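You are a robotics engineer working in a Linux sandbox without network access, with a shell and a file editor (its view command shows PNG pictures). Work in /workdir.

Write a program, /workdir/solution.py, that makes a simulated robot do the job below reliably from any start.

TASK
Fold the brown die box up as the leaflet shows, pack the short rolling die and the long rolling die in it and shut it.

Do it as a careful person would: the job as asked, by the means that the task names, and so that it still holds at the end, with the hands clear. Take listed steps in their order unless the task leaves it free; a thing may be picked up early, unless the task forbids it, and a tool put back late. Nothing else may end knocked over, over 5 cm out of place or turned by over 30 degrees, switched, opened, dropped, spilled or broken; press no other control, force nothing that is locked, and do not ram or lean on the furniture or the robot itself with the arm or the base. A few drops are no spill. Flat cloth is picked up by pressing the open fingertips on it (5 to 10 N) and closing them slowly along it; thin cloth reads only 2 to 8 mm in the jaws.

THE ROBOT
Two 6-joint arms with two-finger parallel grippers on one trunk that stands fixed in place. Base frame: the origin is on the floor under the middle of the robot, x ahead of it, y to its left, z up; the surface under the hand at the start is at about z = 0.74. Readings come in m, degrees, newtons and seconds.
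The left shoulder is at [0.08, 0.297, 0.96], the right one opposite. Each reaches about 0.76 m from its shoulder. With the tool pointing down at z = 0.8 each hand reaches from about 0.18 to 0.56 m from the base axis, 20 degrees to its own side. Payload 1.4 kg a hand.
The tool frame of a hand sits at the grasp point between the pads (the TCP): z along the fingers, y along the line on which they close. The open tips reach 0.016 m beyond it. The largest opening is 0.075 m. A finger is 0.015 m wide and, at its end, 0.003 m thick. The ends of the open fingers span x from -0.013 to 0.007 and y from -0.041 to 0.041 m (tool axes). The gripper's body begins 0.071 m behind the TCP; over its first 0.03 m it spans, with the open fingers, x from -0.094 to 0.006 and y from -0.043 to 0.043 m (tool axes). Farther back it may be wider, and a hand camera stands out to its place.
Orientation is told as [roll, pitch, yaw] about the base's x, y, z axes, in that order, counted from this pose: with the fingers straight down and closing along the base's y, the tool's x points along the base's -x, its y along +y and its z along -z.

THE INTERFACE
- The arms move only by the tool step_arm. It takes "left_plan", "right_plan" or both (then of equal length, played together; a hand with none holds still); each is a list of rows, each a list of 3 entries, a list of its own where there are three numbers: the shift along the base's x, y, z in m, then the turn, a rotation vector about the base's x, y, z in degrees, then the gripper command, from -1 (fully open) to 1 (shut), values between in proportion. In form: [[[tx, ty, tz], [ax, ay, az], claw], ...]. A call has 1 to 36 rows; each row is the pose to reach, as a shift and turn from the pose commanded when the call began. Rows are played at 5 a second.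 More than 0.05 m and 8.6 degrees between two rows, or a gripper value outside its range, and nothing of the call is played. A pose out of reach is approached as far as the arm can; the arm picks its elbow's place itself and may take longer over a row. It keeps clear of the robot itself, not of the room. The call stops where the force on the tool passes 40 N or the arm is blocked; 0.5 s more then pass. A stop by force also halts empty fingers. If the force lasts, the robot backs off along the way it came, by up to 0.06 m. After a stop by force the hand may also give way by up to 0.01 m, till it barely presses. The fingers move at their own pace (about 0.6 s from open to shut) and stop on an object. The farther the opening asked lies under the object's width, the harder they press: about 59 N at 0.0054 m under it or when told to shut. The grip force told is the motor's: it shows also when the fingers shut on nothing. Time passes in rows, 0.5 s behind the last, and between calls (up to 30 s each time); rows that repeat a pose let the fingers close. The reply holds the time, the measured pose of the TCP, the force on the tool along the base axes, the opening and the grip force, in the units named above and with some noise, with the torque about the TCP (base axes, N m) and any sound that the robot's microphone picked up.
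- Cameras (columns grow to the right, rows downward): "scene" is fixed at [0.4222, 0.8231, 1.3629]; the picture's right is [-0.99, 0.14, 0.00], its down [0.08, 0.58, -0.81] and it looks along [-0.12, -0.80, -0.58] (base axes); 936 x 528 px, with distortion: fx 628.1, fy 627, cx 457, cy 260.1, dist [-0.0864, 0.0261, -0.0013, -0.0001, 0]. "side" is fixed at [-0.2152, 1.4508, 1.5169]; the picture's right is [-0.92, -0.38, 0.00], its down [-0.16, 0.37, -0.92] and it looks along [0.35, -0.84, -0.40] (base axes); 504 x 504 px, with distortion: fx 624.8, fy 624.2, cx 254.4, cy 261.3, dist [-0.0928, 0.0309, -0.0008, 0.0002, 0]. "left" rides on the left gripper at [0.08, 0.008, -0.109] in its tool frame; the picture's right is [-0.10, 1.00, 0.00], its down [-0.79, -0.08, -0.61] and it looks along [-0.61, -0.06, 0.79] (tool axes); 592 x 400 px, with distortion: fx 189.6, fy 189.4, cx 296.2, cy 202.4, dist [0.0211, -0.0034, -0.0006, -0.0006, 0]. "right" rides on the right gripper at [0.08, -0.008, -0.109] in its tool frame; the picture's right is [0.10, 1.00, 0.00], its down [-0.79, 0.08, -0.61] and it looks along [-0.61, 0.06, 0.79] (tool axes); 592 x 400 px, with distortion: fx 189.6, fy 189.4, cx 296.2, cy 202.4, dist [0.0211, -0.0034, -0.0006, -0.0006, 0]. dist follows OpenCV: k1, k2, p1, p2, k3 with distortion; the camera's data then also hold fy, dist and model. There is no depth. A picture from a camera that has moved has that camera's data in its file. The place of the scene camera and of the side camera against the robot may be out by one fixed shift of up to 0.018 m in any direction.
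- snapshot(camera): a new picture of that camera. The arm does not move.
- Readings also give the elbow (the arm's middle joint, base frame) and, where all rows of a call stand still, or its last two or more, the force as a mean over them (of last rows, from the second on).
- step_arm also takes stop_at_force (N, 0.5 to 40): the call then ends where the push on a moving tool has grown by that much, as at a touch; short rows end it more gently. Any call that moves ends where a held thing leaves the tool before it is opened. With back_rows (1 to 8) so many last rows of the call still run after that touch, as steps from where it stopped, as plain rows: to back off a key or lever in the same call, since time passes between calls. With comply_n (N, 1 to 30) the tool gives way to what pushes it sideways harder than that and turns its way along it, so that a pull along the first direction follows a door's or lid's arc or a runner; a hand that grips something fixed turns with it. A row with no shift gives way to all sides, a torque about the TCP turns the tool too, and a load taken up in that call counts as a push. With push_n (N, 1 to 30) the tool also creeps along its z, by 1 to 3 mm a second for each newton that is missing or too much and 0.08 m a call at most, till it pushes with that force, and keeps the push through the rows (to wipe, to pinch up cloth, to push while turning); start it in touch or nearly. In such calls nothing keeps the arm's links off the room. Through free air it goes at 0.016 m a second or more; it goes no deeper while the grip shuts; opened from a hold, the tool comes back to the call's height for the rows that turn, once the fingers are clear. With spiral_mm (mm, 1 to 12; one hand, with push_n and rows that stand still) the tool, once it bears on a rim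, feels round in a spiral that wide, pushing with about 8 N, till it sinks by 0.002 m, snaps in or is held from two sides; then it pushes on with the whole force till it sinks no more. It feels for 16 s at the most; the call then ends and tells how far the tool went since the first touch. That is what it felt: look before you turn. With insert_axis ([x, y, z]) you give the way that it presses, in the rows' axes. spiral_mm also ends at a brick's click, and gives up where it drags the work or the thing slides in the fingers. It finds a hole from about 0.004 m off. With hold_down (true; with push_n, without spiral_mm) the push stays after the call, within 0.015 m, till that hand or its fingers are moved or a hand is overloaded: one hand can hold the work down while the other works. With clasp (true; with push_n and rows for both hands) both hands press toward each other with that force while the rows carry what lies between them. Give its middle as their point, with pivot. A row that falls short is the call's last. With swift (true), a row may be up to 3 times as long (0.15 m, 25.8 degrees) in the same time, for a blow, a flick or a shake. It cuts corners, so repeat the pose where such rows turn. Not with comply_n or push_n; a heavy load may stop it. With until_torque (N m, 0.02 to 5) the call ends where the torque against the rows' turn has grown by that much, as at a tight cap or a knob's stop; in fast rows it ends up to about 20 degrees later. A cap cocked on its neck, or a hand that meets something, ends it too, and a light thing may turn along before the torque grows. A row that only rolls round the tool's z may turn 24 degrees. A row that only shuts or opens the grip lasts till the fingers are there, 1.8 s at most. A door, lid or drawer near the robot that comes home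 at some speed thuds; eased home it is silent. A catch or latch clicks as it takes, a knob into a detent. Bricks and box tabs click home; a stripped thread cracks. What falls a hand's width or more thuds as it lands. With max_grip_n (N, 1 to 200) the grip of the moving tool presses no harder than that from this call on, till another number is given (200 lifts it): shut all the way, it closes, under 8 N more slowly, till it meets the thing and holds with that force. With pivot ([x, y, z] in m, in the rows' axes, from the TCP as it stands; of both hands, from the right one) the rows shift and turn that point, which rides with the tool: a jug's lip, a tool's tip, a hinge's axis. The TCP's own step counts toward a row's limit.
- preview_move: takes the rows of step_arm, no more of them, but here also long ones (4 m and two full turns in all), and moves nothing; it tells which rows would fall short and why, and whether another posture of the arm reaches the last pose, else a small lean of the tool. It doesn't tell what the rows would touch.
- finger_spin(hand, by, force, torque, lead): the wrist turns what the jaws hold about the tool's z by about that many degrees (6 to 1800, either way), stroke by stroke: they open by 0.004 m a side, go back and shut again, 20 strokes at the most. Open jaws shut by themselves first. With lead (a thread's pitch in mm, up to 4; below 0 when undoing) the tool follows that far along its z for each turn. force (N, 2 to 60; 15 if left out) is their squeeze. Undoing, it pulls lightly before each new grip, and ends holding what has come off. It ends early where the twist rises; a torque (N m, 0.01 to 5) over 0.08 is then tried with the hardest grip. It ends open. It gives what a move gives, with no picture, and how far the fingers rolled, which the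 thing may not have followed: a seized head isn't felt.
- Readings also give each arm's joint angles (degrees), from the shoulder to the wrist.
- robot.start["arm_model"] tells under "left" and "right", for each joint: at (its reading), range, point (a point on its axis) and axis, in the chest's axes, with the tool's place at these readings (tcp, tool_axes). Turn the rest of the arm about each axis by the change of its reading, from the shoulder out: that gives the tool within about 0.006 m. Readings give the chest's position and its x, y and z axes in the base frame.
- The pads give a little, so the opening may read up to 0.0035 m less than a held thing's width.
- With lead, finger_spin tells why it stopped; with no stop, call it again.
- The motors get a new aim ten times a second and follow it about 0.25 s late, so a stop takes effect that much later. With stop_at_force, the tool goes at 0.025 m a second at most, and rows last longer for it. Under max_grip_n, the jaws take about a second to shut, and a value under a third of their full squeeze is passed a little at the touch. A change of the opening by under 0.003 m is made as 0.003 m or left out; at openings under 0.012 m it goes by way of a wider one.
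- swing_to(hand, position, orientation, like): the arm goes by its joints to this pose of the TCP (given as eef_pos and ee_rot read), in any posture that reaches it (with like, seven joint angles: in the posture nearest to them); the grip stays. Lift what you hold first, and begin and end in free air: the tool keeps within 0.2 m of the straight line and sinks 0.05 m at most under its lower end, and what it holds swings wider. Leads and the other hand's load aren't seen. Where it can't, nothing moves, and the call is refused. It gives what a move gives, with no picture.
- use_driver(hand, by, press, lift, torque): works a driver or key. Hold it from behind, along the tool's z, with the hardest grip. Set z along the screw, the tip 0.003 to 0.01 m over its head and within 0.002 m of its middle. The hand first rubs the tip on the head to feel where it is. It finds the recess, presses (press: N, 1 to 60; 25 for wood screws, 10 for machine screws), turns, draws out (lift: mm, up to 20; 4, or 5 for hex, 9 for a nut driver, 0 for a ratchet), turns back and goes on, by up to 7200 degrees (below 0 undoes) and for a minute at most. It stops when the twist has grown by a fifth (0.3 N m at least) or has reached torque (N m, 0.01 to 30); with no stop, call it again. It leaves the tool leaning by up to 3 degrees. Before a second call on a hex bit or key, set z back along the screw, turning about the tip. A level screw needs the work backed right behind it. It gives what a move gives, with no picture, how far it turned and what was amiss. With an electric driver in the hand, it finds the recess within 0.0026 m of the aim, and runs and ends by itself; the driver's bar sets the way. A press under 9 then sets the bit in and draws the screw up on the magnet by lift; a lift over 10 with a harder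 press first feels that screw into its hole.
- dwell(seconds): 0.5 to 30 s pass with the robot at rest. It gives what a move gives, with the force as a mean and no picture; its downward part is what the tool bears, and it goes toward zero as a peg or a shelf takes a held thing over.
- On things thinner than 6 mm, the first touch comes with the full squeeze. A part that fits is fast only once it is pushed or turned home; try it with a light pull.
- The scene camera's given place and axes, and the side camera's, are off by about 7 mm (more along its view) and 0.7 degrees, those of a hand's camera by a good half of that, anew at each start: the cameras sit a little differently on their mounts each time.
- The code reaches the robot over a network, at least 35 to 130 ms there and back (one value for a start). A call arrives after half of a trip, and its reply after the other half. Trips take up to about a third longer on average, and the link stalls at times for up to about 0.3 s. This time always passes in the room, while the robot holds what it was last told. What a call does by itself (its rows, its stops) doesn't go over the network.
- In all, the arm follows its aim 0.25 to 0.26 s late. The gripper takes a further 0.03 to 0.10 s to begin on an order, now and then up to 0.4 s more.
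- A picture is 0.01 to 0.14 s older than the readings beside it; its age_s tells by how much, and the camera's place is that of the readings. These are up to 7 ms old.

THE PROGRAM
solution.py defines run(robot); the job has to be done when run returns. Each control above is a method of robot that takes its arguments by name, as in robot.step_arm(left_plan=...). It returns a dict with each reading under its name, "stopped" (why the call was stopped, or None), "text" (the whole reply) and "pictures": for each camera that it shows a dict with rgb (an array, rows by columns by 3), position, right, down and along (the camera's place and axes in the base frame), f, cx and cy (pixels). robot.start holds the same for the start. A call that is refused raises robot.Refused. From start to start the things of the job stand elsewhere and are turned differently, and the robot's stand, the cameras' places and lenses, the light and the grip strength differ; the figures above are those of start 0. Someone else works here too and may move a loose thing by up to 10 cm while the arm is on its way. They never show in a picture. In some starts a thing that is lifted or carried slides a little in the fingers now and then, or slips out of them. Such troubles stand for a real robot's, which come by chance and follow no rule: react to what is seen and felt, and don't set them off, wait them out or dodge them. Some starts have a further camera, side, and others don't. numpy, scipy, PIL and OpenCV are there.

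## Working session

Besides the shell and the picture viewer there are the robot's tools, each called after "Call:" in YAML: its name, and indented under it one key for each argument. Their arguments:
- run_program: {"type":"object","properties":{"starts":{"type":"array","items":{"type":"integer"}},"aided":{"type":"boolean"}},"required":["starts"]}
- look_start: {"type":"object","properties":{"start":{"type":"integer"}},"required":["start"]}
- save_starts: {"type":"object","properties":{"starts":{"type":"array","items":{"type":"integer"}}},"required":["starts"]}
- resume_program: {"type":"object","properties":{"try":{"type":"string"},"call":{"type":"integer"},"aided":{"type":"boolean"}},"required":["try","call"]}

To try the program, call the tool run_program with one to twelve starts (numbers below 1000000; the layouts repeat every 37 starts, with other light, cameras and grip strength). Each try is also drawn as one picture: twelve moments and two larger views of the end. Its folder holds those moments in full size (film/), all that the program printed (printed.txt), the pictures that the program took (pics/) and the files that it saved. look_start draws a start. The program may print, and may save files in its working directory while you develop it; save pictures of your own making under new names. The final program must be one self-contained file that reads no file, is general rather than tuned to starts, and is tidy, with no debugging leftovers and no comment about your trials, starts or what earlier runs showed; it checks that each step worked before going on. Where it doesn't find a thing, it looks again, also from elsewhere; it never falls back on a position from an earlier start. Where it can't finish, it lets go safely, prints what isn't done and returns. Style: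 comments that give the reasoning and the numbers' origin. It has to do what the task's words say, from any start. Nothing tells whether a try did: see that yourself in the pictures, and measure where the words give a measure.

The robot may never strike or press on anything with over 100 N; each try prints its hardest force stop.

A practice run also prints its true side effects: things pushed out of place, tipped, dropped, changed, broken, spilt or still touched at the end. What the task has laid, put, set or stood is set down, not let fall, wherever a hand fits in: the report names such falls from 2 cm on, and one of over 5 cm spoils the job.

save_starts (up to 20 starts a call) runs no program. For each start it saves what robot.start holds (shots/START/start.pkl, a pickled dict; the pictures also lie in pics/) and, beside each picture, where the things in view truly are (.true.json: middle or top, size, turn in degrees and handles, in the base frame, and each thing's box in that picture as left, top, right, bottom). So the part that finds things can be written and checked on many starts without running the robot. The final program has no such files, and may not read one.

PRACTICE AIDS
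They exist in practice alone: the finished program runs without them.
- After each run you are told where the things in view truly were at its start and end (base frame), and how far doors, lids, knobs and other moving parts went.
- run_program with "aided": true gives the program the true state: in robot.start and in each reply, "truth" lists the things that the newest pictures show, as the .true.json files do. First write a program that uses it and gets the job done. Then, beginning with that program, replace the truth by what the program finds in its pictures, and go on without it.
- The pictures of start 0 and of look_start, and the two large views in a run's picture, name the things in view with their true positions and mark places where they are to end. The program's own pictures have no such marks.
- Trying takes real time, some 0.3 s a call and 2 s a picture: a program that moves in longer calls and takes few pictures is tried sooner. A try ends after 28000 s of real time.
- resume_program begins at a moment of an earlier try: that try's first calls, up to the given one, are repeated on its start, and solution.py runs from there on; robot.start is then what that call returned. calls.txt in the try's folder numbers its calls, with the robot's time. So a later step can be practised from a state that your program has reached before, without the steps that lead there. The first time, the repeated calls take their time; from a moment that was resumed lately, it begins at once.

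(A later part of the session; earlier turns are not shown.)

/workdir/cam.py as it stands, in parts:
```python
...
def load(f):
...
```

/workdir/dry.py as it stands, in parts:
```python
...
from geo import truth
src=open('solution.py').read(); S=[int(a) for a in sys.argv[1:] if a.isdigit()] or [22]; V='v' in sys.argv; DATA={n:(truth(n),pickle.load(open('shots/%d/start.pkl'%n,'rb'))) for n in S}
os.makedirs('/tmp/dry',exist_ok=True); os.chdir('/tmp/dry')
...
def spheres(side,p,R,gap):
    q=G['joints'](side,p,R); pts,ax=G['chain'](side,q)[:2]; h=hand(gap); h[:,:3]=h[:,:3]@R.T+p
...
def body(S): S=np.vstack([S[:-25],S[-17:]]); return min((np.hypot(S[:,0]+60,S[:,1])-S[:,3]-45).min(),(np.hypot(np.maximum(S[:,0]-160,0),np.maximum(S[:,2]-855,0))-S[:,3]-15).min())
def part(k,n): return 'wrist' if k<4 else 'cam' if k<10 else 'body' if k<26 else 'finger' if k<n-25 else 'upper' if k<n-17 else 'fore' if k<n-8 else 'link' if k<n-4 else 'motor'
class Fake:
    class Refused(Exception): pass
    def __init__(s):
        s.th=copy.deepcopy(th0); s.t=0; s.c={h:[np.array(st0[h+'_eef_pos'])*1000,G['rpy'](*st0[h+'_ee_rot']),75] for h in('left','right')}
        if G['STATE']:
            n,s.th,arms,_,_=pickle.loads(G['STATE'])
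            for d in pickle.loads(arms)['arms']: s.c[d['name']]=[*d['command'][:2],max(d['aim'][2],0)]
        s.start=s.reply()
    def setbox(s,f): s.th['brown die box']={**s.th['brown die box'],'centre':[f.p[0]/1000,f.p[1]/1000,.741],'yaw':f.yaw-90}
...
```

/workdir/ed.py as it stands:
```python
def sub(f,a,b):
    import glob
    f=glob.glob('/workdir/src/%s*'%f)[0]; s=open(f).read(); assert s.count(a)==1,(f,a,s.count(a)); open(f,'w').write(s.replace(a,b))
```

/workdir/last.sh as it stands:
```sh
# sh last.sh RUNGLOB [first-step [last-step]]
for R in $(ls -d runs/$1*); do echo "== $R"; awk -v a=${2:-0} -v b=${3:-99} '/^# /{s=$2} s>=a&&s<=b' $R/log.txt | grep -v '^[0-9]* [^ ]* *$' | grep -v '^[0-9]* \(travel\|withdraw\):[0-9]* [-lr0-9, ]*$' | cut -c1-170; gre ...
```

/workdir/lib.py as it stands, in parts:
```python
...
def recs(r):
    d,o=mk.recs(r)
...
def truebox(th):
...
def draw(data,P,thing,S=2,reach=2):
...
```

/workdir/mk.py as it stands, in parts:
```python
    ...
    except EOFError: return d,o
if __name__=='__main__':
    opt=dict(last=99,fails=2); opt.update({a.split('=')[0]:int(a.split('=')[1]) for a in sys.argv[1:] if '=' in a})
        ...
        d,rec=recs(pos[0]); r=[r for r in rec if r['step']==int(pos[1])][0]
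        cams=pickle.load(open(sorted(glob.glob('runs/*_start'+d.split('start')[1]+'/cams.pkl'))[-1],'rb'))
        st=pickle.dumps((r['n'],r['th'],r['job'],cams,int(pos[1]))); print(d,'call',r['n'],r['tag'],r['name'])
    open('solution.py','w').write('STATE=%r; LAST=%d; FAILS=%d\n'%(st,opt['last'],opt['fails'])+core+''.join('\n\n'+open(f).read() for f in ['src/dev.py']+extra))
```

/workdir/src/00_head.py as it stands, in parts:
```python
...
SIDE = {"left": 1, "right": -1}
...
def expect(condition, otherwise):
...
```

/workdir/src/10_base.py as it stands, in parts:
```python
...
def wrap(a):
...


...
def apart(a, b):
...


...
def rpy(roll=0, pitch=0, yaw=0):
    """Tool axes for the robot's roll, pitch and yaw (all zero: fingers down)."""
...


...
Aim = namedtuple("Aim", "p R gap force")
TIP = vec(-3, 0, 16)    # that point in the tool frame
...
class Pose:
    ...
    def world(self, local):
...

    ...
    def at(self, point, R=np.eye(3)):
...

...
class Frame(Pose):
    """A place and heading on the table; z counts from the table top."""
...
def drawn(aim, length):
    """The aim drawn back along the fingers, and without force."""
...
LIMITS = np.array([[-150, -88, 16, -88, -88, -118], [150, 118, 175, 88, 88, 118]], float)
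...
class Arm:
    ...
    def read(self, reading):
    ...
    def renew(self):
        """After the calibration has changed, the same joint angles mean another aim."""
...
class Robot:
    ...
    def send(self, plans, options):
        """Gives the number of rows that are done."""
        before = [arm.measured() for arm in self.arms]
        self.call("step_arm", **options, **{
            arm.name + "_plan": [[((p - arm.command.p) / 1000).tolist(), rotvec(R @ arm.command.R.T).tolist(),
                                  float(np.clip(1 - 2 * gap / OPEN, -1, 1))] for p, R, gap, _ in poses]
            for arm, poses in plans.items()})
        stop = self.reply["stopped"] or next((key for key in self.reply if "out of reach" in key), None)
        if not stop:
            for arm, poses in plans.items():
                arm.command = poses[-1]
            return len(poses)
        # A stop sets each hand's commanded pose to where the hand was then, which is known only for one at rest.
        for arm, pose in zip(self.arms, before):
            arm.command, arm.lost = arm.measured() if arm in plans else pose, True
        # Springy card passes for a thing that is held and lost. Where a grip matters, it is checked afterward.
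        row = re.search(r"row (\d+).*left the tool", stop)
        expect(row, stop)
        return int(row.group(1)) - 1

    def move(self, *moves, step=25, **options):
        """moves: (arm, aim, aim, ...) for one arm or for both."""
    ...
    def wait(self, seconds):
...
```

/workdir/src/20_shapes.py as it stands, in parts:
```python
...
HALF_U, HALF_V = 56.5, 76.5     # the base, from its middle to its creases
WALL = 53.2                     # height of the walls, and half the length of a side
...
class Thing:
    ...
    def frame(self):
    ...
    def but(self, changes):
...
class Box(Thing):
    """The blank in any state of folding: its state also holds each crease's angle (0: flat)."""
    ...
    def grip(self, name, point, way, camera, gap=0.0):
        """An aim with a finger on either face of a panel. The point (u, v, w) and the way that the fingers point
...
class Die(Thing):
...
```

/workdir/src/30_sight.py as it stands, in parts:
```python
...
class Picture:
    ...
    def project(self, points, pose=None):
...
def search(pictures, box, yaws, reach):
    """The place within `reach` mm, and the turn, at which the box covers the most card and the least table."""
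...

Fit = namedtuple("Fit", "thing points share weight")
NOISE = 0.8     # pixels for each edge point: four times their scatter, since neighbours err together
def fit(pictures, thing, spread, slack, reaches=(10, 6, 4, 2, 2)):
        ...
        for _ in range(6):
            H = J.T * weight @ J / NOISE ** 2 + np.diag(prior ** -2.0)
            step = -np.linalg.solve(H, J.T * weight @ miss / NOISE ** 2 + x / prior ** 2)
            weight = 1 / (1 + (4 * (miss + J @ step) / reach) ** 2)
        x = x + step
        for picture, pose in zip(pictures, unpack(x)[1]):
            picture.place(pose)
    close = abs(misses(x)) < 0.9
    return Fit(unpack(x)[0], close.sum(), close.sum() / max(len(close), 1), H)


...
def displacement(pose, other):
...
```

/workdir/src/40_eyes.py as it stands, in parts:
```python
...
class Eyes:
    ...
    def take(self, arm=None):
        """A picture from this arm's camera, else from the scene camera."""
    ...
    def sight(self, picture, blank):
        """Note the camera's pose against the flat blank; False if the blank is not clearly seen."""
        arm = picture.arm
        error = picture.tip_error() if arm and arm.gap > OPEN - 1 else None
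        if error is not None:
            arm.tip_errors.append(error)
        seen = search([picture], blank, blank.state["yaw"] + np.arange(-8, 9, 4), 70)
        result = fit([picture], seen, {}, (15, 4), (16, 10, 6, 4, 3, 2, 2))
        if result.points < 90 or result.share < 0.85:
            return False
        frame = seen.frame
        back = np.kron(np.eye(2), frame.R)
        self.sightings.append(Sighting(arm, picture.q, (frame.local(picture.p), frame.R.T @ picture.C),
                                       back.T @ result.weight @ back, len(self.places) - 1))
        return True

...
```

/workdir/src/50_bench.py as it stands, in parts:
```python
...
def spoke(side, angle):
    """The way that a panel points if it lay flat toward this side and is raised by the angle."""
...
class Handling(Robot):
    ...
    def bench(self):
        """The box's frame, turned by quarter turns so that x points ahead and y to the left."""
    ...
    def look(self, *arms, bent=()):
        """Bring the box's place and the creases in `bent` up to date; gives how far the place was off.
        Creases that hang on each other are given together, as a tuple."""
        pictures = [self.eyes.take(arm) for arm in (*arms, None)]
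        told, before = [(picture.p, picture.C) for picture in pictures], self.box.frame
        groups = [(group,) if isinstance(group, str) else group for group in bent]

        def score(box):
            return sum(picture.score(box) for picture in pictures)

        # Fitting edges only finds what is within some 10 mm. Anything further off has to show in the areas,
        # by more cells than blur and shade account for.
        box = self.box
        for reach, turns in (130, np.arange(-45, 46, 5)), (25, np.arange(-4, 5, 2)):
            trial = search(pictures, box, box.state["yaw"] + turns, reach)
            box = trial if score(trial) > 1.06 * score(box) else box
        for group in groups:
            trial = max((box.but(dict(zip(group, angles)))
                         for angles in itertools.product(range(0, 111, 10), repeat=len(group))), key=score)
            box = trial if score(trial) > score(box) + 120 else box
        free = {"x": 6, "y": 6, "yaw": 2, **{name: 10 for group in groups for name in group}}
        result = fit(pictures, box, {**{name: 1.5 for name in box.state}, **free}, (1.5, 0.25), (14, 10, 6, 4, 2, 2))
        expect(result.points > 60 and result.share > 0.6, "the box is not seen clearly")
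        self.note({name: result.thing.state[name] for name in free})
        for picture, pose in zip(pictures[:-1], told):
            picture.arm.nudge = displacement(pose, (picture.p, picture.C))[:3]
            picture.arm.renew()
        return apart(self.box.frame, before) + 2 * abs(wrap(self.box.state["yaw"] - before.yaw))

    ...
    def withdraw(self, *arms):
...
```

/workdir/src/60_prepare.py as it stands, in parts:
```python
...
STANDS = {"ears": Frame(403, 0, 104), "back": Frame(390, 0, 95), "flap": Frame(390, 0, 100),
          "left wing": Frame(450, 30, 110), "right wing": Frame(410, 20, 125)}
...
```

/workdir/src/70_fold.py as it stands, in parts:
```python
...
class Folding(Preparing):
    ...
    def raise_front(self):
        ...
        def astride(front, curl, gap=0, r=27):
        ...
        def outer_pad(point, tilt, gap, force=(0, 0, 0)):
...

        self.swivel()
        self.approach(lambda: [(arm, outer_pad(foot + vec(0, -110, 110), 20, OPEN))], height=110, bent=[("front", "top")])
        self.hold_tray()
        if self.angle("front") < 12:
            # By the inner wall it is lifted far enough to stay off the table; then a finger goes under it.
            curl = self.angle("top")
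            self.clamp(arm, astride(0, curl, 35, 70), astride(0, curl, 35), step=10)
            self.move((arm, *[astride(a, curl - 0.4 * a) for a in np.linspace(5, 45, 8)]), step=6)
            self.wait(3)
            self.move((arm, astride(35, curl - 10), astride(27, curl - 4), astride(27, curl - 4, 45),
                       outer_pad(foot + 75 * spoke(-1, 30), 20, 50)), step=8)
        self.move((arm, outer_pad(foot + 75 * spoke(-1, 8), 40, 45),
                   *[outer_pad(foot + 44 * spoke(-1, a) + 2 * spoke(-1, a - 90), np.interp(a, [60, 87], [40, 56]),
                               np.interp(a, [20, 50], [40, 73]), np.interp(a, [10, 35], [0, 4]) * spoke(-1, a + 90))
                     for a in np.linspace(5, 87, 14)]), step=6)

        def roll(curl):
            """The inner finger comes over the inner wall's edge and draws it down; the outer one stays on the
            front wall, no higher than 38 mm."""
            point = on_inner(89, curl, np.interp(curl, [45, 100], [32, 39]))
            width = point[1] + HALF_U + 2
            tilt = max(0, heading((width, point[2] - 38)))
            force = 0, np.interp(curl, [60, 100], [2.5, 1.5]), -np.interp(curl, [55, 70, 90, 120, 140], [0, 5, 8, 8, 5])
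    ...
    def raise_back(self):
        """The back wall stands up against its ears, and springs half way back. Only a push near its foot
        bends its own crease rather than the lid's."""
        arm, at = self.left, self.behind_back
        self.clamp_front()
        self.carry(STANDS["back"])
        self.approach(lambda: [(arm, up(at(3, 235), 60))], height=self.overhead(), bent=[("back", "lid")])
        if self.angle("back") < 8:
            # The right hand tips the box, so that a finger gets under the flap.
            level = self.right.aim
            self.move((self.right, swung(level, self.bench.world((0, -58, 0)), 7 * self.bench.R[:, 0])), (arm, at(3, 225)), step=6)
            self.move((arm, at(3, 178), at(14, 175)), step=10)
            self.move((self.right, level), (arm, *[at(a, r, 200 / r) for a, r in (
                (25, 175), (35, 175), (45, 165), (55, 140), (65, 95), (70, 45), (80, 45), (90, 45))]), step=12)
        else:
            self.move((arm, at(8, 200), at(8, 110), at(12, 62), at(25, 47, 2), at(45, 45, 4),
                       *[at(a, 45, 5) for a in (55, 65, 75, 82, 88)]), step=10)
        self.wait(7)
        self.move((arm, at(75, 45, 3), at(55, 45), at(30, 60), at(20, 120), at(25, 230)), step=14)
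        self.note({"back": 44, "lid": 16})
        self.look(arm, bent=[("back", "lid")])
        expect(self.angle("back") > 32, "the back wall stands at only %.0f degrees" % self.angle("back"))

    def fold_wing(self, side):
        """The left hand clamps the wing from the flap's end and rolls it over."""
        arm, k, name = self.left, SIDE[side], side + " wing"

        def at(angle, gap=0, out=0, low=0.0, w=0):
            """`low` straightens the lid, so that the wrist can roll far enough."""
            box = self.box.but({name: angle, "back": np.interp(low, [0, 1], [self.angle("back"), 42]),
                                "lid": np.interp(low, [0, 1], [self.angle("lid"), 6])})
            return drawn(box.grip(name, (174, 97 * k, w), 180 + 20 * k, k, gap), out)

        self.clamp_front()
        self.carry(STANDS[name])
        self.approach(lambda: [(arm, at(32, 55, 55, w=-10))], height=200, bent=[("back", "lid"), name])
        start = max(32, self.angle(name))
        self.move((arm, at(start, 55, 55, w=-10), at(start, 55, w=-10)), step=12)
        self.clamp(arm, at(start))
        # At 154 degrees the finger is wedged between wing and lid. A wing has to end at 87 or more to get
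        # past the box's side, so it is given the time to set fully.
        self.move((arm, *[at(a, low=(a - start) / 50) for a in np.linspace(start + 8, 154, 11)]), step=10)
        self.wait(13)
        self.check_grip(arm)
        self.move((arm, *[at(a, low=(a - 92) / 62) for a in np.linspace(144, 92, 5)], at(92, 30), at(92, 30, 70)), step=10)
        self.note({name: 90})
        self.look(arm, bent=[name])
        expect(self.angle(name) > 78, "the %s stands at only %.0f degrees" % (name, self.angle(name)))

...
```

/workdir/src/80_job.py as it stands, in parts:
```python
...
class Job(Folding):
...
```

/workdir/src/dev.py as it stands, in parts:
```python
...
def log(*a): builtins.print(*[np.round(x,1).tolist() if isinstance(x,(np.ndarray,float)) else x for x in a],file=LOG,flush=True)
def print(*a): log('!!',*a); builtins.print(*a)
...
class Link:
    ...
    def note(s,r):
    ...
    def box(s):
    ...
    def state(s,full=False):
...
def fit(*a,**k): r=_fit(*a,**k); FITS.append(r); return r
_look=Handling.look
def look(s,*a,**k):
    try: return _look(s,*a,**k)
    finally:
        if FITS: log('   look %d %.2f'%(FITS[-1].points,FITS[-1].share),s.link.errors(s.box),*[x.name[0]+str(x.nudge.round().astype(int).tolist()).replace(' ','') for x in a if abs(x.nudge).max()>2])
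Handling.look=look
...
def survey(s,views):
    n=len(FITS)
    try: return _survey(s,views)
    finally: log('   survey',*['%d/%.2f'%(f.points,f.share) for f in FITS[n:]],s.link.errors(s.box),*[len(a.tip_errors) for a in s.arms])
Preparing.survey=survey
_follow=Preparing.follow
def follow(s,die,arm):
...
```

```bash
cd /workdir; python3 - <<'E'
from ed import sub
sub('10','poses[-1] is not arm.command and ','')
sub('10','return int(row.group(1)) - 1','return max(int(row.group(1)) - 1, 1)')
E
python3 mk.py fails=1 043_start0 7; python3 dry.py 0 >/dev/null
```

```text
/workdir/runs/043_start0 call 144 fold_ears:20 snapshot
```

Call:
resume_program:
  try: "043_start0"
  call: 144
  aided: true

```text
start 0: the program ran to its end; ended at 601 s after 103 calls; force stops 1, the hardest at 40 N; side effects: die box front is still touched; die box inner is still touched; die box left dust is still touched; picture: runs/046_start0/film.png
truly, at the start (base frame, m): brown die box middle [0.365, 0.113, 0.741], turned -54.0 degrees; short rolling die middle [0.38, 0.362, 0.748], turned 167.0 degrees; brown die box inside top [0.366, 0.114, 0.743], turned -54.0 degrees; long rolling die middle [0.387, -0.211, 0.748], turned 27.0 degrees; brown die box inner wall middle [0.249, 0.029, 0.741], turned to -0.0 degrees (shut 90.0, open 0.0); brown die box right front ear middle [0.358, -0.019, 0.741], turned to -0.0 degrees (shut 90.0, open 0.0); brown die box wall top middle [0.273, 0.047, 0.741], turned to -0.0 degrees (shut 90.0, open 0.0); brown die box left side middle [0.305, 0.197, 0.741], turned to -0.0 degrees (shut 90.0, open 0.0); brown die box left back ear middle [0.372, 0.245, 0.741], turned to 0.0 degrees (shut 90.0, open 0.0); brown die box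 front wall middle [0.297, 0.064, 0.741], turned to -0.0 degrees (shut 90.0, open 0.0); brown die box left front ear middle [0.238, 0.148, 0.741], turned to -0.0 degrees (shut 90.0, open 0.0); brown die box left lid wing middle [0.445, 0.283, 0.741], turned to 0.0 degrees (shut 90.0, open 0.0); brown die box right side middle [0.425, 0.029, 0.741], turned to -0.0 degrees (shut 90.0, open 0.0); brown die box back wall middle [0.432, 0.162, 0.741], turned to -0.0 degrees (shut 90.0, open 0.0); brown die box lid middle [0.496, 0.207, 0.741], turned to -0.0 degrees (shut 90.0, open 0.0); brown die box right back ear middle [0.492, 0.078, 0.741], turned to 0.0 degrees (shut 90.0, open 0.0)
truly, at the end (base frame, m): brown die box middle [0.445, 0.031, 0.742], turned 20.0 degrees; short rolling die middle [0.341, 0.432, 0.748], turned 180.0 degrees; brown die box inside top [0.444, 0.032, 0.743], turned 20.0 degrees; long rolling die middle [0.341, -0.417, 0.748], turned 0.0 degrees; brown die box inner wall middle [0.463, -0.016, 0.769], turned to 99.0 degrees (shut 90.0, open 0.0); brown die box front wall middle [0.465, -0.023, 0.768], turned to 89.8 degrees (shut 90.0, open 0.0); brown die box left lid wing middle [0.346, 0.103, 0.835], turned to 103.3 degrees (shut 90.0, open 0.0); brown die box wall top middle [0.464, -0.02, 0.795], turned to 81.5 degrees (shut 90.0, open 0.0); brown die box left front ear middle [0.419, -0.036, 0.768], turned to 89.6 degrees (shut 90.0, open 0.0); brown die box lid middle [0.404, 0.141, 0.825], turned to 23.6 degrees (shut 90.0, open 0.0); brown die box left side middle [0.373, 0.004, 0.769], turned to 89.8 degrees (shut 90.0, open 0.0); brown die box lid flap middle [0.394, 0.169, 0.892], turned to -1.3 degrees (shut 90.0, open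 0.0); brown die box right side middle [0.517, 0.057, 0.769], turned to 89.3 degrees (shut 90.0, open 0.0); brown die box left back ear middle [0.382, 0.065, 0.769], turned to 87.5 degrees (shut 90.0, open 0.0); brown die box back wall middle [0.419, 0.102, 0.76], turned to 41.6 degrees (shut 90.0, open 0.0); brown die box right back ear middle [0.471, 0.097, 0.769], turned to 89.1 degrees (shut 90.0, open 0.0)
truly, parts that move: brown die box inner wall turns from 90 (shut) to 0 (open) degrees: -0 at the start, -0.1 to 107.8 on the way, 99 at the end; brown die box right front ear turns from 90 (shut) to 0 (open) degrees: -0 at the start, -0 to 90.8 on the way, 89.6 at the end; brown die box wall top turns from 90 (shut) to 0 (open) degrees: -0 at the start, -0 to 111.7 on the way, 81.5 at the end; brown die box left side turns from 90 (shut) to 0 (open) degrees: -0 at the start, -0 to 90.4 on the way, 89.8 at the end; brown die box left back ear turns from 90 (shut) to 0 (open) degrees: 0 at the start, -0.9 to 151.1 on the way, 87.5 at the end; brown die box front wall turns from 90 (shut) to 0 (open) degrees: -0 at the start, -0.1 to 90.4 on the way, 89.8 at the end; brown die box left front ear turns from 90 (shut) to 0 (open) degrees: -0 at the start, -0 to 91.1 on the way, 89.6 at the end; brown die box left lid wing turns from 90 (shut) to 0 (open) degrees: 0 at the start, 0 to 151.1 on the way, 103.3 at the end
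Could not raise and lock the front wall: stopped in row 12 (right hand): the force on the tool passed its limit at 40 N (the readings are from after the stop); the commanded pose is now the measured one.
```

```bash
cd /workdir; sh last.sh 046 8
```

```text
== runs/046_start0
# 8 raise and lock the front wall t=376
   look 423 0.95 y+3 r[0,0,4]
   look 402 0.91 x+4
174 press:1 l-1,-2,7 
175 clamp:3 r-4,4,-1 g2.0 T=57 I=6
176 raise_front:23 r-3,-5,-8 g2.0 F=37 T=53 I=2 @=387,-5,0,90,0
178 raise_front:25 F=17 T=58
179 raise_front:27 r2,-56,-57 g38.9 F=14 row 12 (right hand): the force on the tool passed its limit at 40 N (the readings are from after the stop)
!! Could not raise and lock the front wall: stopped in row 12 (right hand): the force on the tool passed its limit at 40 N (the readings are from after the stop); the com
# 8 raise and lock the front wall t=420
   look 399 0.96 y+3 r[0,0,4]
   look 401 0.90 x+4
195 press:1 l-1,-2,7 
196 raise_front:27 F=58
197 raise_front:27 Rf=91 F=84
198 raise_front:44 r1,1,-11 Ls=90 Rs=90 F=90 T=98 I=53
199 raise_front:47 r1,5,0 g8.6 Ls=88 Rs=88 T=72 I=108
201 raise_front:50 T=81 I=98 heard: click, click
# 9 fold in the back ears t=455
   look 331 0.97 x+5
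205 clamp:3 g8.6 
206 clamp_front:8 g8.6 
209 carry:3 g8.6 @=399,-3,1,104,0
   look 314 0.98 
214 fold_ear:15 Rb=146
215 fold_ear:15 Rb=151
216 fold_ear:16 Rb=153
217 fold_ear:17 Rb=89
219 fold_ear:15 Ls=90 Lb=142
220 fold_ear:15 Lb=150
222 fold_ear:17 Lb=88
   look 309 0.97 x+3
# 10 raise the back wall t=528
226 carry:3 r-5,-2,-2 g8.6 @=382,-1,0,94,0
   look 317 0.95 x+4 l[0,-1,2]
230 raise_back:10 r-4,-2,-3 g8.6 @=382,-1,6,95,6
231 raise_back:11 Lid=5
232 raise_back:12 l-1,-5,7 r-3,-4,-2 g8.6 Lb=90 B=90 Lid=26 @=384,-2,0,95,0
234 raise_back:18 Lb=88 B=46 Lid=23
   look 93 0.99 x+3 l[-1,0,3]
# 11 fold the left wing t=561
237 carry:3 g8.6 @=446,28,0,109,0
   look 331 0.80 B-6 Lid+8 l[1,-2,-1]
243 clamp:3 g2.0 Lid=25 Lw=33 @=446,31,1,109,0
244 fold_wing:18 l2,1,-4 g2.0 B=38 Lid=9 Lw=151 Fl=-15
246 fold_wing:21 l4,4,-71 g2.0 B=42 Lid=24 Lw=103 Fl=-1 left hand out of reach, approached as far as the arm can: row 10 (row 10: the arm would meet the other arm; short 
!! STOP left hand out of reach, approached as far as the arm can
```

```bash
cd /workdir; grep "^246" runs/046_start0/log.txt | cut -c60-500; cat > vw.py <<'E'
"""python3 vw.py RUN n1 n2 ... : pictures of these calls with the true (red) outline from the camera pose that the program used"""
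from lib import *
o=recs(sys.argv[1]); ims=[]
for e in o:
    if str(e['n']) in sys.argv[2:] and 'pic' in e:
        im=e['pic']['rgb'][...,::-1]
        if e['cam']=='scene': im=im[60:460,180:772]
        im=im.copy(); cv2.putText(im,'%d %s'%(e['n'],e['cam']),(4,14),0,.5,(0,255,255),1); ims.append(im)
while len(ims)%2: ims.append(0*ims[0])
cv2.imwrite('v/a.png',np.vstack([np.hstack(ims[i:i+2]) for i in range(0,len(ims),2)]))
E
python3 vw.py 046 235 236 239 240 241 242
```

```text
t hand out of reach, approached as far as the arm can: row 10 (row 10: the arm would meet the other arm; short by 0.003 m and 4
```

View /workdir/v/a.png

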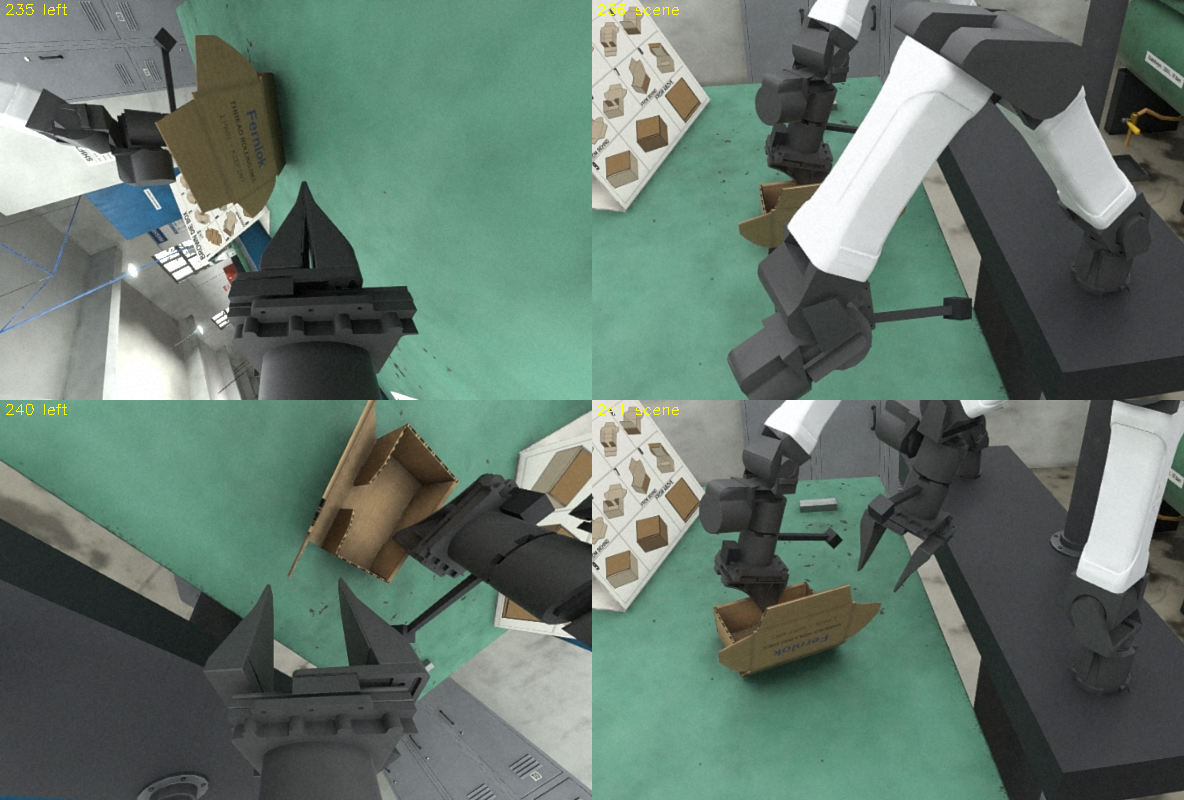

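```bash
cd /workdir; cat > lk.py <<'E'
"""offline look: python3 lk.py RUN scene_call 'bent' -> v/a.png"""
from lib import *
import lib,zlib
class FL:
    class Refused(Exception): pass
    def __init__(s,st,pics): s.start=st; s.pics=pics
    def snapshot(s,camera): return {'pictures':{camera:s.pics[camera]}}
def job_at(run,n,o=None):
    o=o or recs(run); d,_=mk.recs(run); i=[e['n'] for e in o].index(n); k=i
    while 'pic' in o[k-1] and o[k-1]['cam']!='scene': k-=1
    pics={e['cam']:e['pic'] for e in o[k:i+1]}
    st=pickle.load(open('shots/%d/start.pkl'%(int(d.split('start')[1])%37),'rb'))
    cams=pickle.load(open(sorted(glob.glob('runs/*_start'+d.split('start')[1]+'/cams.pkl'))[-1],'rb'))
    st={**st,'pictures':{c:{**p,'rgb':np.zeros((9,9,3))} for c,p in cams.items()}}
    j=Job(FL(st,pics)); D=pickle.loads(o[i-1]['job']); A={a.name:a for a in j.arms}
    for a,e in zip(j.arms,D['arms']): a.__dict__.update(e); a.aim=Aim(*a.aim); a.rest=Aim(*a.rest)
    j.eyes.scene=D['scene']; j.box=Box(0,0,0).but(D['box']); j.dies=[Die(0,0,0,0).but(v) for v in D['dies']]
    return j,[A[c] for c in pics if c!='scene'],truebox(o[i]['th']) if 'brown die box' in o[i]['th'] else None,pics
def err(B,T): return ' '.join('%s%+.0f'%(k,wrap(B.state[k]-T.state[k])) for k in B.state if abs(wrap(B.state[k]-T.state[k]))>2.5) if T else str({k:round(v) for k,v in B.state.items()})
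_fit=lib.fit; LAST=[]
def fit2(p,*a,**k): r=_fit(p,*a,**k); LAST[:]=[p,r,a[0]]; return r
lib.fit=fit2
if __name__=='__main__':
    j,arms,T,pics=job_at(sys.argv[1],int(sys.argv[2])); print('before',err(j.box,T))
    try: j.look(*arms,bent=eval(sys.argv[3]))
    except Trouble as e: print(e)
    P,r,b0=LAST; print('start',err(b0,T)); print(r.points,round(r.share,2),err(r.thing,T))
    ims=[draw(pics[p.arm.name if p.arm else 'scene'],p,r.thing) for p in P]; out=[]
    for im,p in zip(ims,P):
        c=p.project(r.thing.frame.world((60,0,40)))*2; x,y=int(np.clip(c[0]-300,0,im.shape[1]-600)),int(np.clip(c[1]-300,0,im.shape[0]-600)); out.append(im[y:y+600,x:x+600])
    cv2.imwrite('v/a.png',np.hstack(out))
E
python3 lk.py 046 241 '[("back","lid"),"left wing"]'
```

```text
before x+4 top+3 inner-3 right back ear-3
start x+4 top+3 inner-3 back-6 lid+8 right back ear-3
331 0.8 top+3 inner-3 back-6 lid+8 left wing+3 right back ear-3
```

View /workdir/v/a.png

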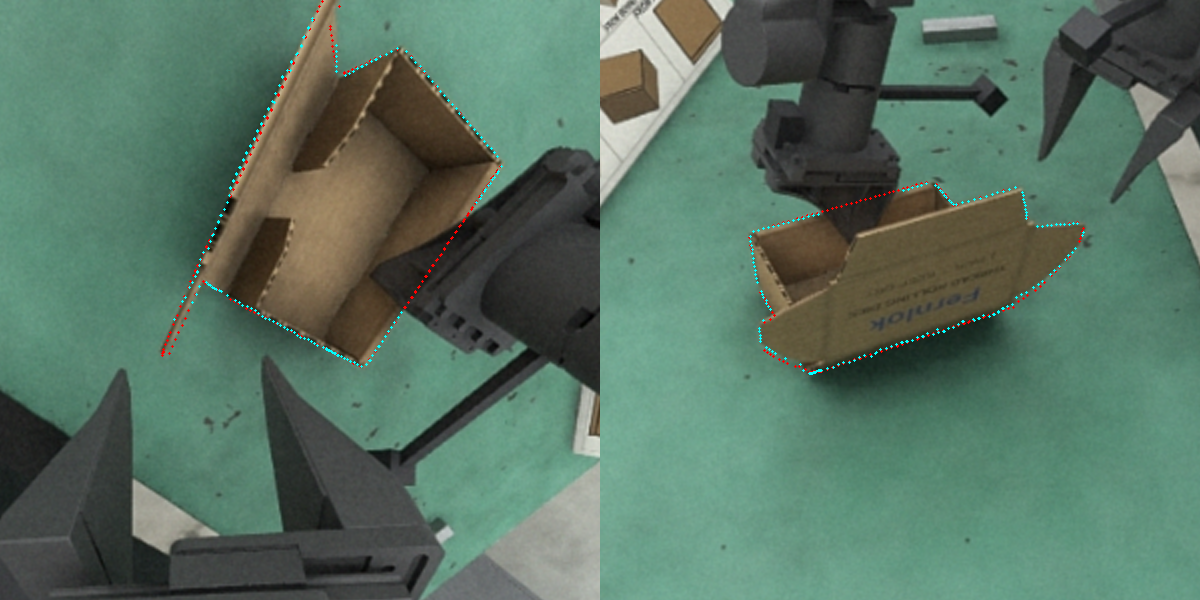

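```bash
cd /workdir; python3 - <<'E'
from ed import sub
s=open('src/50_bench.py').read()
a=s.index('        # Fitting edges only finds'); b=s.index('        return apart(self.box.frame, before)')
s=s[:a]+'''        def refine(box):
            own = [copy.copy(picture) for picture in pictures]
            return fit(own, box, {**{name: 1.5 for name in box.state}, **free}, (1.5, 0.25), (14, 10, 6, 4, 2, 2)), own

        # Fitting edges only finds what is within some 10 mm. Anything further off has to show in the areas,
        # by more cells than blur and shade account for. The guess that then explains the most edges wins.
        guesses = [self.box]
        for reach, turns in (130, np.arange(-45, 46, 5)), (25, np.arange(-4, 5, 2)):
            trial = search(pictures, guesses[-1], guesses[-1].state["yaw"] + turns, reach)
            guesses += [trial] * (score(trial) > 1.06 * score(guesses[-1]))
        for group in groups:
            trial = max((guesses[-1].but(dict(zip(group, angles)))
                         for angles in itertools.product(range(0, 111, 10), repeat=len(group))), key=score)
            guesses += [trial] * (score(trial) > score(guesses[-1]) + 60)
        result, corrected = max(map(refine, guesses), key=lambda pair: pair[0].points)
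        expect(result.points > 60 and result.share > 0.6, "the box is not seen clearly")
        self.note({name: result.thing.state[name] for name in free})
        for picture, true in zip(pictures[:-1], corrected):
            picture.arm.nudge = displacement((picture.p, picture.C), (true.p, true.C))[:3]
            picture.arm.renew()
'''+s[b:]
s=s.replace('''        told, before = [(picture.p, picture.C) for picture in pictures], self.box.frame
        groups = [(group,) if isinstance(group, str) else group for group in bent]
''','''        groups, before = [(group,) if isinstance(group, str) else group for group in bent], self.box.frame
        free = {"x": 6, "y": 6, "yaw": 2, **{name: 10 for group in groups for name in group}}
''')
open('src/50_bench.py','w').write(s)
s=open('lk.py').read()
s=s.replace("def fit2(p,*a,**k): r=_fit(p,*a,**k); LAST[:]=[p,r,a[0]]; return r","def fit2(p,*a,**k): r=_fit(p,*a,**k); LAST.append([p,r,a[0]]); return r")
s=s.replace("P,r,b0=LAST; print('start',err(b0,T)); print(r.points,round(r.share,2),err(r.thing,T))","for P,r,b0 in LAST: print('start',err(b0,T),'->',r.points,round(r.share,2),err(r.thing,T))\n    P,r,b0=max(LAST,key=lambda x:x[1].points)")
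open('lk.py','w').write(s)
s=open('src/dev.py').read()
s=s.replace("""    try: return _look(s,*a,**k)
    finally:
        if FITS: log('   look %d %.2f'%(FITS[-1].points,FITS[-1].share),""","""    n=len(FITS)
    try: return _look(s,*a,**k)
    finally:
        f=max(FITS[n:],key=lambda f:f.points,default=None)
        if f: log('   look %d %.2f'%(f.points,f.share)+'*'*(len(FITS)-n-1),""")
open('src/dev.py','w').write(s)
E
time python3 lk.py 046 241 '[("back","lid"),"left wing"]'; python3 lk.py 044 196 '[("front","top")]'; grep -n snapshot runs/044*/calls.txt | tail -5
```

```text
before x+4 top+3 inner-3 right back ear-3
start x+4 top+3 inner-3 right back ear-3 -> 331 0.8 top+3 inner-3 back-6 lid+8 left wing+3 right back ear-3
start x+4 top+3 inner-3 back-6 lid+8 right back ear-3 -> 331 0.8 top+3 inner-3 back-6 lid+8 left wing+3 right back ear-3
before y+4 top-19 inner+18 left side+7 right side+6 right front ear+3
193:193 439.5 s snapshot
194:194 439.6 s snapshot
196:196 442.8 s snapshot
197:197 442.9 s snapshot
204:204 462.9 s snapshot
real	0m1.304s
user	0m1.444s
sys	0m0.064s
Traceback (most recent call last):
  File "/workdir/lk.py", line 25, in <module>
    try: j.look(*arms,bent=eval(sys.argv[3]))
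         ~~~~~~^^^^^^^^^^^^^^^^^^^^^^^^^^^^^^
  File "<string>", line 878, in look
  File "<string>", line 783, in take
  File "/workdir/lk.py", line 7, in snapshot
    def snapshot(s,camera): return {'pictures':{camera:s.pics[camera]}}
                                                       ~~~~~~^^^^^^^^
KeyError: 'scene'
```

```bash
cd /workdir; cat > t.py <<'E'
from lk import *
j,arms,T,pics=job_at('046',241)
P=[j.eyes.take(a) for a in (*arms,None)]
r=_fit(P,T,{'x':6,'y':6,'yaw':2},(1.5,.25),(6,4,2,2)); print(r.points,r.share,err(r.thing,T),{k:round(v,1) for k,v in T.state.items()})
out=[]
for p in P:
    im=draw(pics[p.arm.name if p.arm else 'scene'],p,r.thing,S=3,reach=4)
    c=p.project(r.thing.frame.world((90,0,60)))*3; x,y=int(np.clip(c[0]-350,0,im.shape[1]-700)),int(np.clip(c[1]-300,0,im.shape[0]-600)); out.append(im[y:y+600,x:x+700])
cv2.imwrite('v/a.png',np.hstack(out))
E
python3 t.py
```

```text
Traceback (most recent call last):
  File "/workdir/t.py", line 4, in <module>
    r=_fit(P,T,{'x':6,'y':6,'yaw':2},(1.5,.25),(6,4,2,2)); print(r.points,r.share,err(r.thing,T),{k:round(v,1) for k,v in T.state.items()})
      ^^^^
NameError: name '_fit' is not defined. Did you mean: 'fit'?
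```

View /workdir/v/a.png

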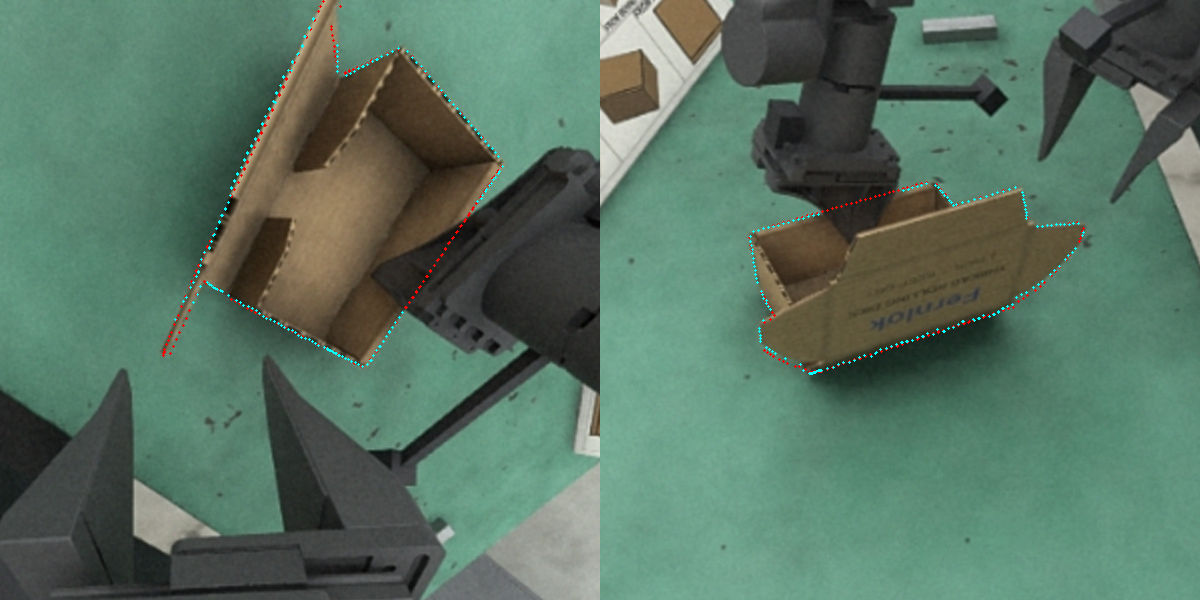

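```bash
cd /workdir; sed -i 's/_fit(/fit(/' t.py; python3 t.py
```

```text
310 0.9480122324159022  {'x': 446.0, 'y': 29.0, 'yaw': 109.0, 'front': 90.0, 'top': 81.4, 'inner': 99.1, 'back': 45.8, 'lid': 22.5, 'flap': 1.1, 'left side': 89.8, 'left wing': 0.1, 'left front ear': 89.6, 'left back ear': 87.6, 'right side': 89.3, 'right wing': 0.2, 'right front ear': 89.6, 'right back ear': 89.1}
```

View /workdir/v/a.png

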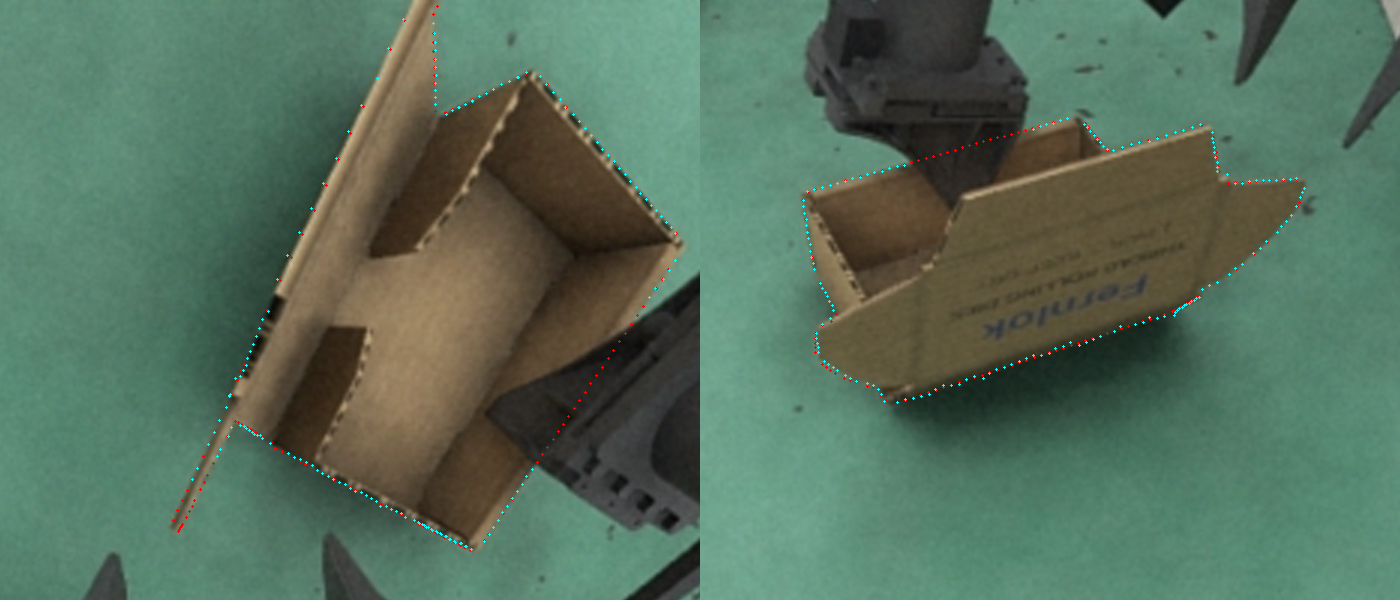

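```bash
cd /workdir; python3 - <<'E'
from ed import sub
sub('50','''        def refine(box):
            own = [copy.copy(picture) for picture in pictures]
            return fit(own, box, {**{name: 1.5 for name in box.state}, **free}, (1.5, 0.25), (14, 10, 6, 4, 2, 2)), own
''','''        def refine(box, reaches=(12, 8, 5, 3, 2, 2)):
            own = [copy.copy(picture) for picture in pictures]
            return fit(own, box, {**{name: 1.5 for name in box.state}, **free}, (1.5, 0.25), reaches), own
''')
sub('50','''max(map(refine, guesses), key=lambda pair: pair[0].points)''','''max([refine(self.box, (5, 3, 2, 2)), *map(refine, guesses)],
                                key=lambda pair: pair[0].points - 2 * pair[0].strays)''')
sub('50','result.share > 0.6','result.strays < 0.6 * result.points')
sub('40','result.share < 0.85','result.strays > 0.18 * result.points')
sub('30','"thing points share weight"','"thing points strays weight"')
sub('30','close.sum() / max(len(close), 1)','(~close).sum()')
sub('30','''the number
    of edge points that fit, their share of those found, and the information matrix.''','''the numbers
    of edge points that fit and that do not, and the information matrix.''')
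s=open('src/dev.py').read()
s=s.replace("key=lambda f:f.points,","key=lambda f:f.points-2*f.strays,").replace("'   look %d %.2f'%(f.points,f.share)+'*'*(len(FITS)-n-1)","'   look %d/%d'%(f.points,f.strays)+'*'*(len(FITS)-n-2)").replace("'%d/%.2f'%(f.points,f.share)","'%d/%d'%(f.points,f.strays)")
open('src/dev.py','w').write(s)
s=open('lk.py').read().replace("round(r.share,2)","r.strays").replace("x[1].points)","x[1].points-2*x[1].strays)"); open('lk.py','w').write(s)
# front: lift higher by the clamp, go under well off the table
sub('70','''*[astride(a, curl - 0.4 * a) for a in np.linspace(5, 45, 8)]), step=6)
            self.wait(3)
            self.move((arm, astride(35, curl - 10), astride(27, curl - 4), astride(27, curl - 4, 45),
                       outer_pad(foot + 75 * spoke(-1, 30), 20, 50)), step=8)
        self.move((arm, outer_pad(foot + 75 * spoke(-1, 8), 40, 45),''','''*[astride(a, curl - 0.2 * a)._replace(force=self.bench.R @ (2.5 * spoke(-1, a + 100)))
                              for a in np.linspace(5, 58, 10)]), step=6)
            self.wait(4)
            self.move((arm, astride(45, curl - 5), astride(34, curl), astride(34, curl, 45),
                       outer_pad(foot + 75 * spoke(-1, 38), 20, 50)), step=8)
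        self.move((arm, outer_pad(foot + 75 * spoke(-1, 14), 40, 45),''')
sub('70','np.linspace(5, 87, 14)','np.linspace(16, 87, 12)')
sub('70','np.interp(a, [10, 35], [0, 4])','np.interp(a, [20, 45], [0, 4])')
sub('70','''*[at(a, low=(a - 92) / 62) for a in np.linspace(144, 92, 5)], at(92, 30), at(92, 30, 70)), step=10)''','''*[at(a, low=1) for a in np.linspace(144, 92, 5)], at(92, 30, low=1), at(92, 30, 70, 1)), step=10)''')
sub('70','''        self.note({"back": 44, "lid": 16})
        self.look(arm, bent''','''        self.note({"back": 45, "lid": 20})
        self.withdraw(arm)
        self.look(arm, bent''')
E
python3 lk.py 046 241 '[("back","lid"),"left wing"]'; python3 lk.py 044 197 '[("front","top")]';python3 lk.py 044 194 '[("front","top")]'; python3 mk.py 046_start0 11; python3 dry.py 0 v | tr '|' '\n' | grep -i "wing\|flap\|clamp" | tr '\n' '|'
```

```text
before x+4 top+3 inner-3 right back ear-3
start x+4 top+3 inner-3 right back ear-3 -> 320 15 top+3 inner-3 right back ear-3
start x+4 top+3 inner-3 right back ear-3 -> 332 79 top+3 inner-3 back-6 lid+8 left wing+3 right back ear-3
start x+4 top+3 inner-3 back-6 lid+8 right back ear-3 -> 331 82 top+3 inner-3 back-6 lid+8 left wing+3 right back ear-3
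before y+4 top-19 inner+18 left side+7 right side+6 right front ear+3
start y+4 top-19 inner+18 left side+7 right side+6 right front ear+3 -> 393 23 x+3 top-19 inner+18 right front ear+3
start y+4 top-19 inner+18 left side+7 right side+6 right front ear+3 -> 385 40 x+3 top-20 inner+18 right front ear+3
before x+5 y+4 front+43 top+73 inner+18 left side+7 right side+6 right front ear+3
start x+5 y+4 front+43 top+73 inner+18 left side+7 right side+6 right front ear+3 -> 303 6 y+5 front+43 top+73 inner+18 right front ear+3
start x+5 y+4 front+43 top+73 inner+18 left side+7 right side+6 right front ear+3 -> 303 6 y+5 front+43 top+73 inner+18 right front ear+3
start x+5 y+4 front-7 top-11 inner+18 left side+7 right side+6 right front ear+3 -> 387 7 y+4 top-19 inner+18 right front ear+3
/workdir/runs/046_start0 call 236 raise_back:20 snapshot
 240 fold_wing:14 c56 m39 BODY | 241 clamp:3 c53 m38 motor/fore@1 | 242 fold_wing:18 c52 m36 motor/fore@1 | 244 fold_wing:21 c85 m36 body/link@7 | 247 fold_wing:14 c92 m1 finger/body@5 | 248 clamp:3 c95 m12 body/motor@1 | 249 fold_wing:18 c70 m16 body/motor@6 | 251 fold_wing:21 c75 m32 body/motor@5 | 254 clamp:3 c67 m19 BODY | 255 fold_flap:15 c35 m12 motor/motor@19 | 257 fold_flap:19 c53 m17 motor/motor@0 | 269 clamp:3 c68 m44 BODY | 280 clamp:3 c58 m51 BODY |
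```

```bash
cd /workdir; cat > t.py <<'E'
from lk import *
src=open('dry.py').read(); G=vars(lib); exec(src[src.index('def seg'):src.index('class Fake')])
d,o=mk.recs('046'); e=[e for e in o if e['n']==246][0]; r=e['r']
S=[spheres(s,1000*np.array(r[h+'_eef_pos']),rpy(*r[h+'_ee_rot']),3) for h,s in SIDE.items()]
A,B=S[0][0],S[1][0]
D=np.linalg.norm(A[:,None,:3]-B[None,:,:3],axis=2)-A[:,None,3]-B[None,:,3]
for k in np.argsort(D.ravel())[:6]:
    i,j=np.unravel_index(k,D.shape); print(D[i,j].round(),part(i,len(A)),A[i].round(),part(j,len(B)),B[j].round())
print([k for k in r if 'reach' in k],[r[k] for k in r if 'reach' in k])
E
python3 t.py; ls runs/046_start0/film
```

```text
14.0 motor [ 453.   44. 1024.   32.] link [ 431.  -35. 1014.   36.]
15.0 motor [ 453.   44. 1024.   32.] fore [ 431.  -35. 1014.   35.]
16.0 motor [ 453.   44. 1024.   32.] link [436. -31. 990.  36.]
19.0 motor [ 453.   44. 1024.   32.] motor [501.  15. 962.  32.]
21.0 motor [ 453.   44. 1024.   32.] motor [483.   3. 956.  32.]
24.0 motor [ 453.   44. 1024.   32.] link [442. -27. 966.  36.]
['left hand out of reach, approached as far as the arm can'] ['row 10 (row 10: the arm would meet the other arm; short by 0.003 m and 4.0 degrees)']
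00_320s.png
01_336s.png
02_356s.png
03_377s.png
04_387s.png
05_423s.png
06_427s.png
07_459s.png
08_514s.png
09_539s.png
10_576s.png
11_601s.png
```

```bash
cd /workdir; cat > t.py <<'E'
from lk import *
src=open('dry.py').read(); G=vars(lib); exec(src[src.index('def seg'):src.index('class Fake')])
def ev(aims):
    S=[];m=99;who=''
    for s,a in zip((1,-1),aims):
        A,q=spheres(s,a.p-a.R@TIP,a.R,a.gap); S.append(A); mm=np.minimum(q-LIMITS[0],LIMITS[1]-q)
        if mm.min()<m: m=mm.min(); who='%d j%d'%(s,mm.argmin()+1)
    A,B=S; D=np.linalg.norm(A[:,None,:3]-B[None,:,:3],axis=2)-A[:,None,3]-B[None,:,3]
    return m,min(D.min(),body(A)+5,body(B)+5),who
def wing(fr,k,g=20):
    name=('left' if k>0 else 'right')+' wing'; out=[]
    b0=Box(0,0,0).at(fr).but({'front':90}); v=b0.grip("front", (-HALF_U - WALL + 32, 5, 3.4), -18, 1, 9)
    def at(B,L,a,gap=0,o=0,w=0): return drawn(b0.but({name:a,'back':B,'lid':L}).grip(name,(174,97*k,w),180+g*k,k,gap),o)
    for B,L in (40,5),(48,26):
        out+=[at(B,L,32,55,55,-10),at(B,L,32),at((B+42)/2,(L+6)/2,57)]
    out+=[at(42,6,82),at(42,6,120),at(42,6,154),at(42,6,92,30,70)]
    r=[ev((a,v)) for a in out]; return min(x[0] for x in r),min(x[1] for x in r),r
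for k,n in (1,'left wing'),(-1,'right wing'):
    m,c,r=wing(STANDS[n],k); print(n,round(m),round(c),[(round(a),round(b),w) for a,b,w in r])
    res=[]
    for x in range(390,481,20):
      for y in (-10,20,50):
        for yaw in range(100,141,10):
            m,c,_=wing(Frame(x,y,yaw),k); res.append((round(min(m,(c-18)/2.5)),x,y,yaw,round(m),round(c)))
    print(sorted(res)[::-1][:6])
E
python3 t.py
```

```text
left wing 15 40 [(15, 40, '1 j3'), (17, 40, '1 j3'), (34, 95, '1 j3'), (41, 62, '1 j4'), (43, 50, '1 j6'), (52, 57, '1 j3'), (49, 92, '1 j3'), (48, 91, '1 j4'), (44, 114, '1 j4'), (41, 121, '1 j4')]
[(16, 470, 20, 100, 16, 62), (16, 470, -10, 100, 22, 58), (14, 450, 20, 100, 17, 54), (14, 450, -10, 100, 19, 54), (12, 470, 50, 110, 16, 49), (11, 470, 20, 110, 19, 45)]
right wing 2 78 [(37, 148, '1 j4'), (50, 140, '1 j4'), (50, 119, '1 j4'), (2, 109, '1 j4'), (15, 99, '1 j4'), (32, 78, '1 j4'), (55, 90, '1 j4'), (45, 94, '1 j3'), (25, 89, '1 j3'), (44, 125, '1 j4')]
[(18, 410, -10, 140, 18, 70), (17, 410, 20, 140, 17, 70), (16, 410, 50, 140, 16, 70), (15, 430, -10, 140, 15, 88), (14, 430, 50, 140, 14, 88), (14, 430, 20, 140, 14, 88)]
```

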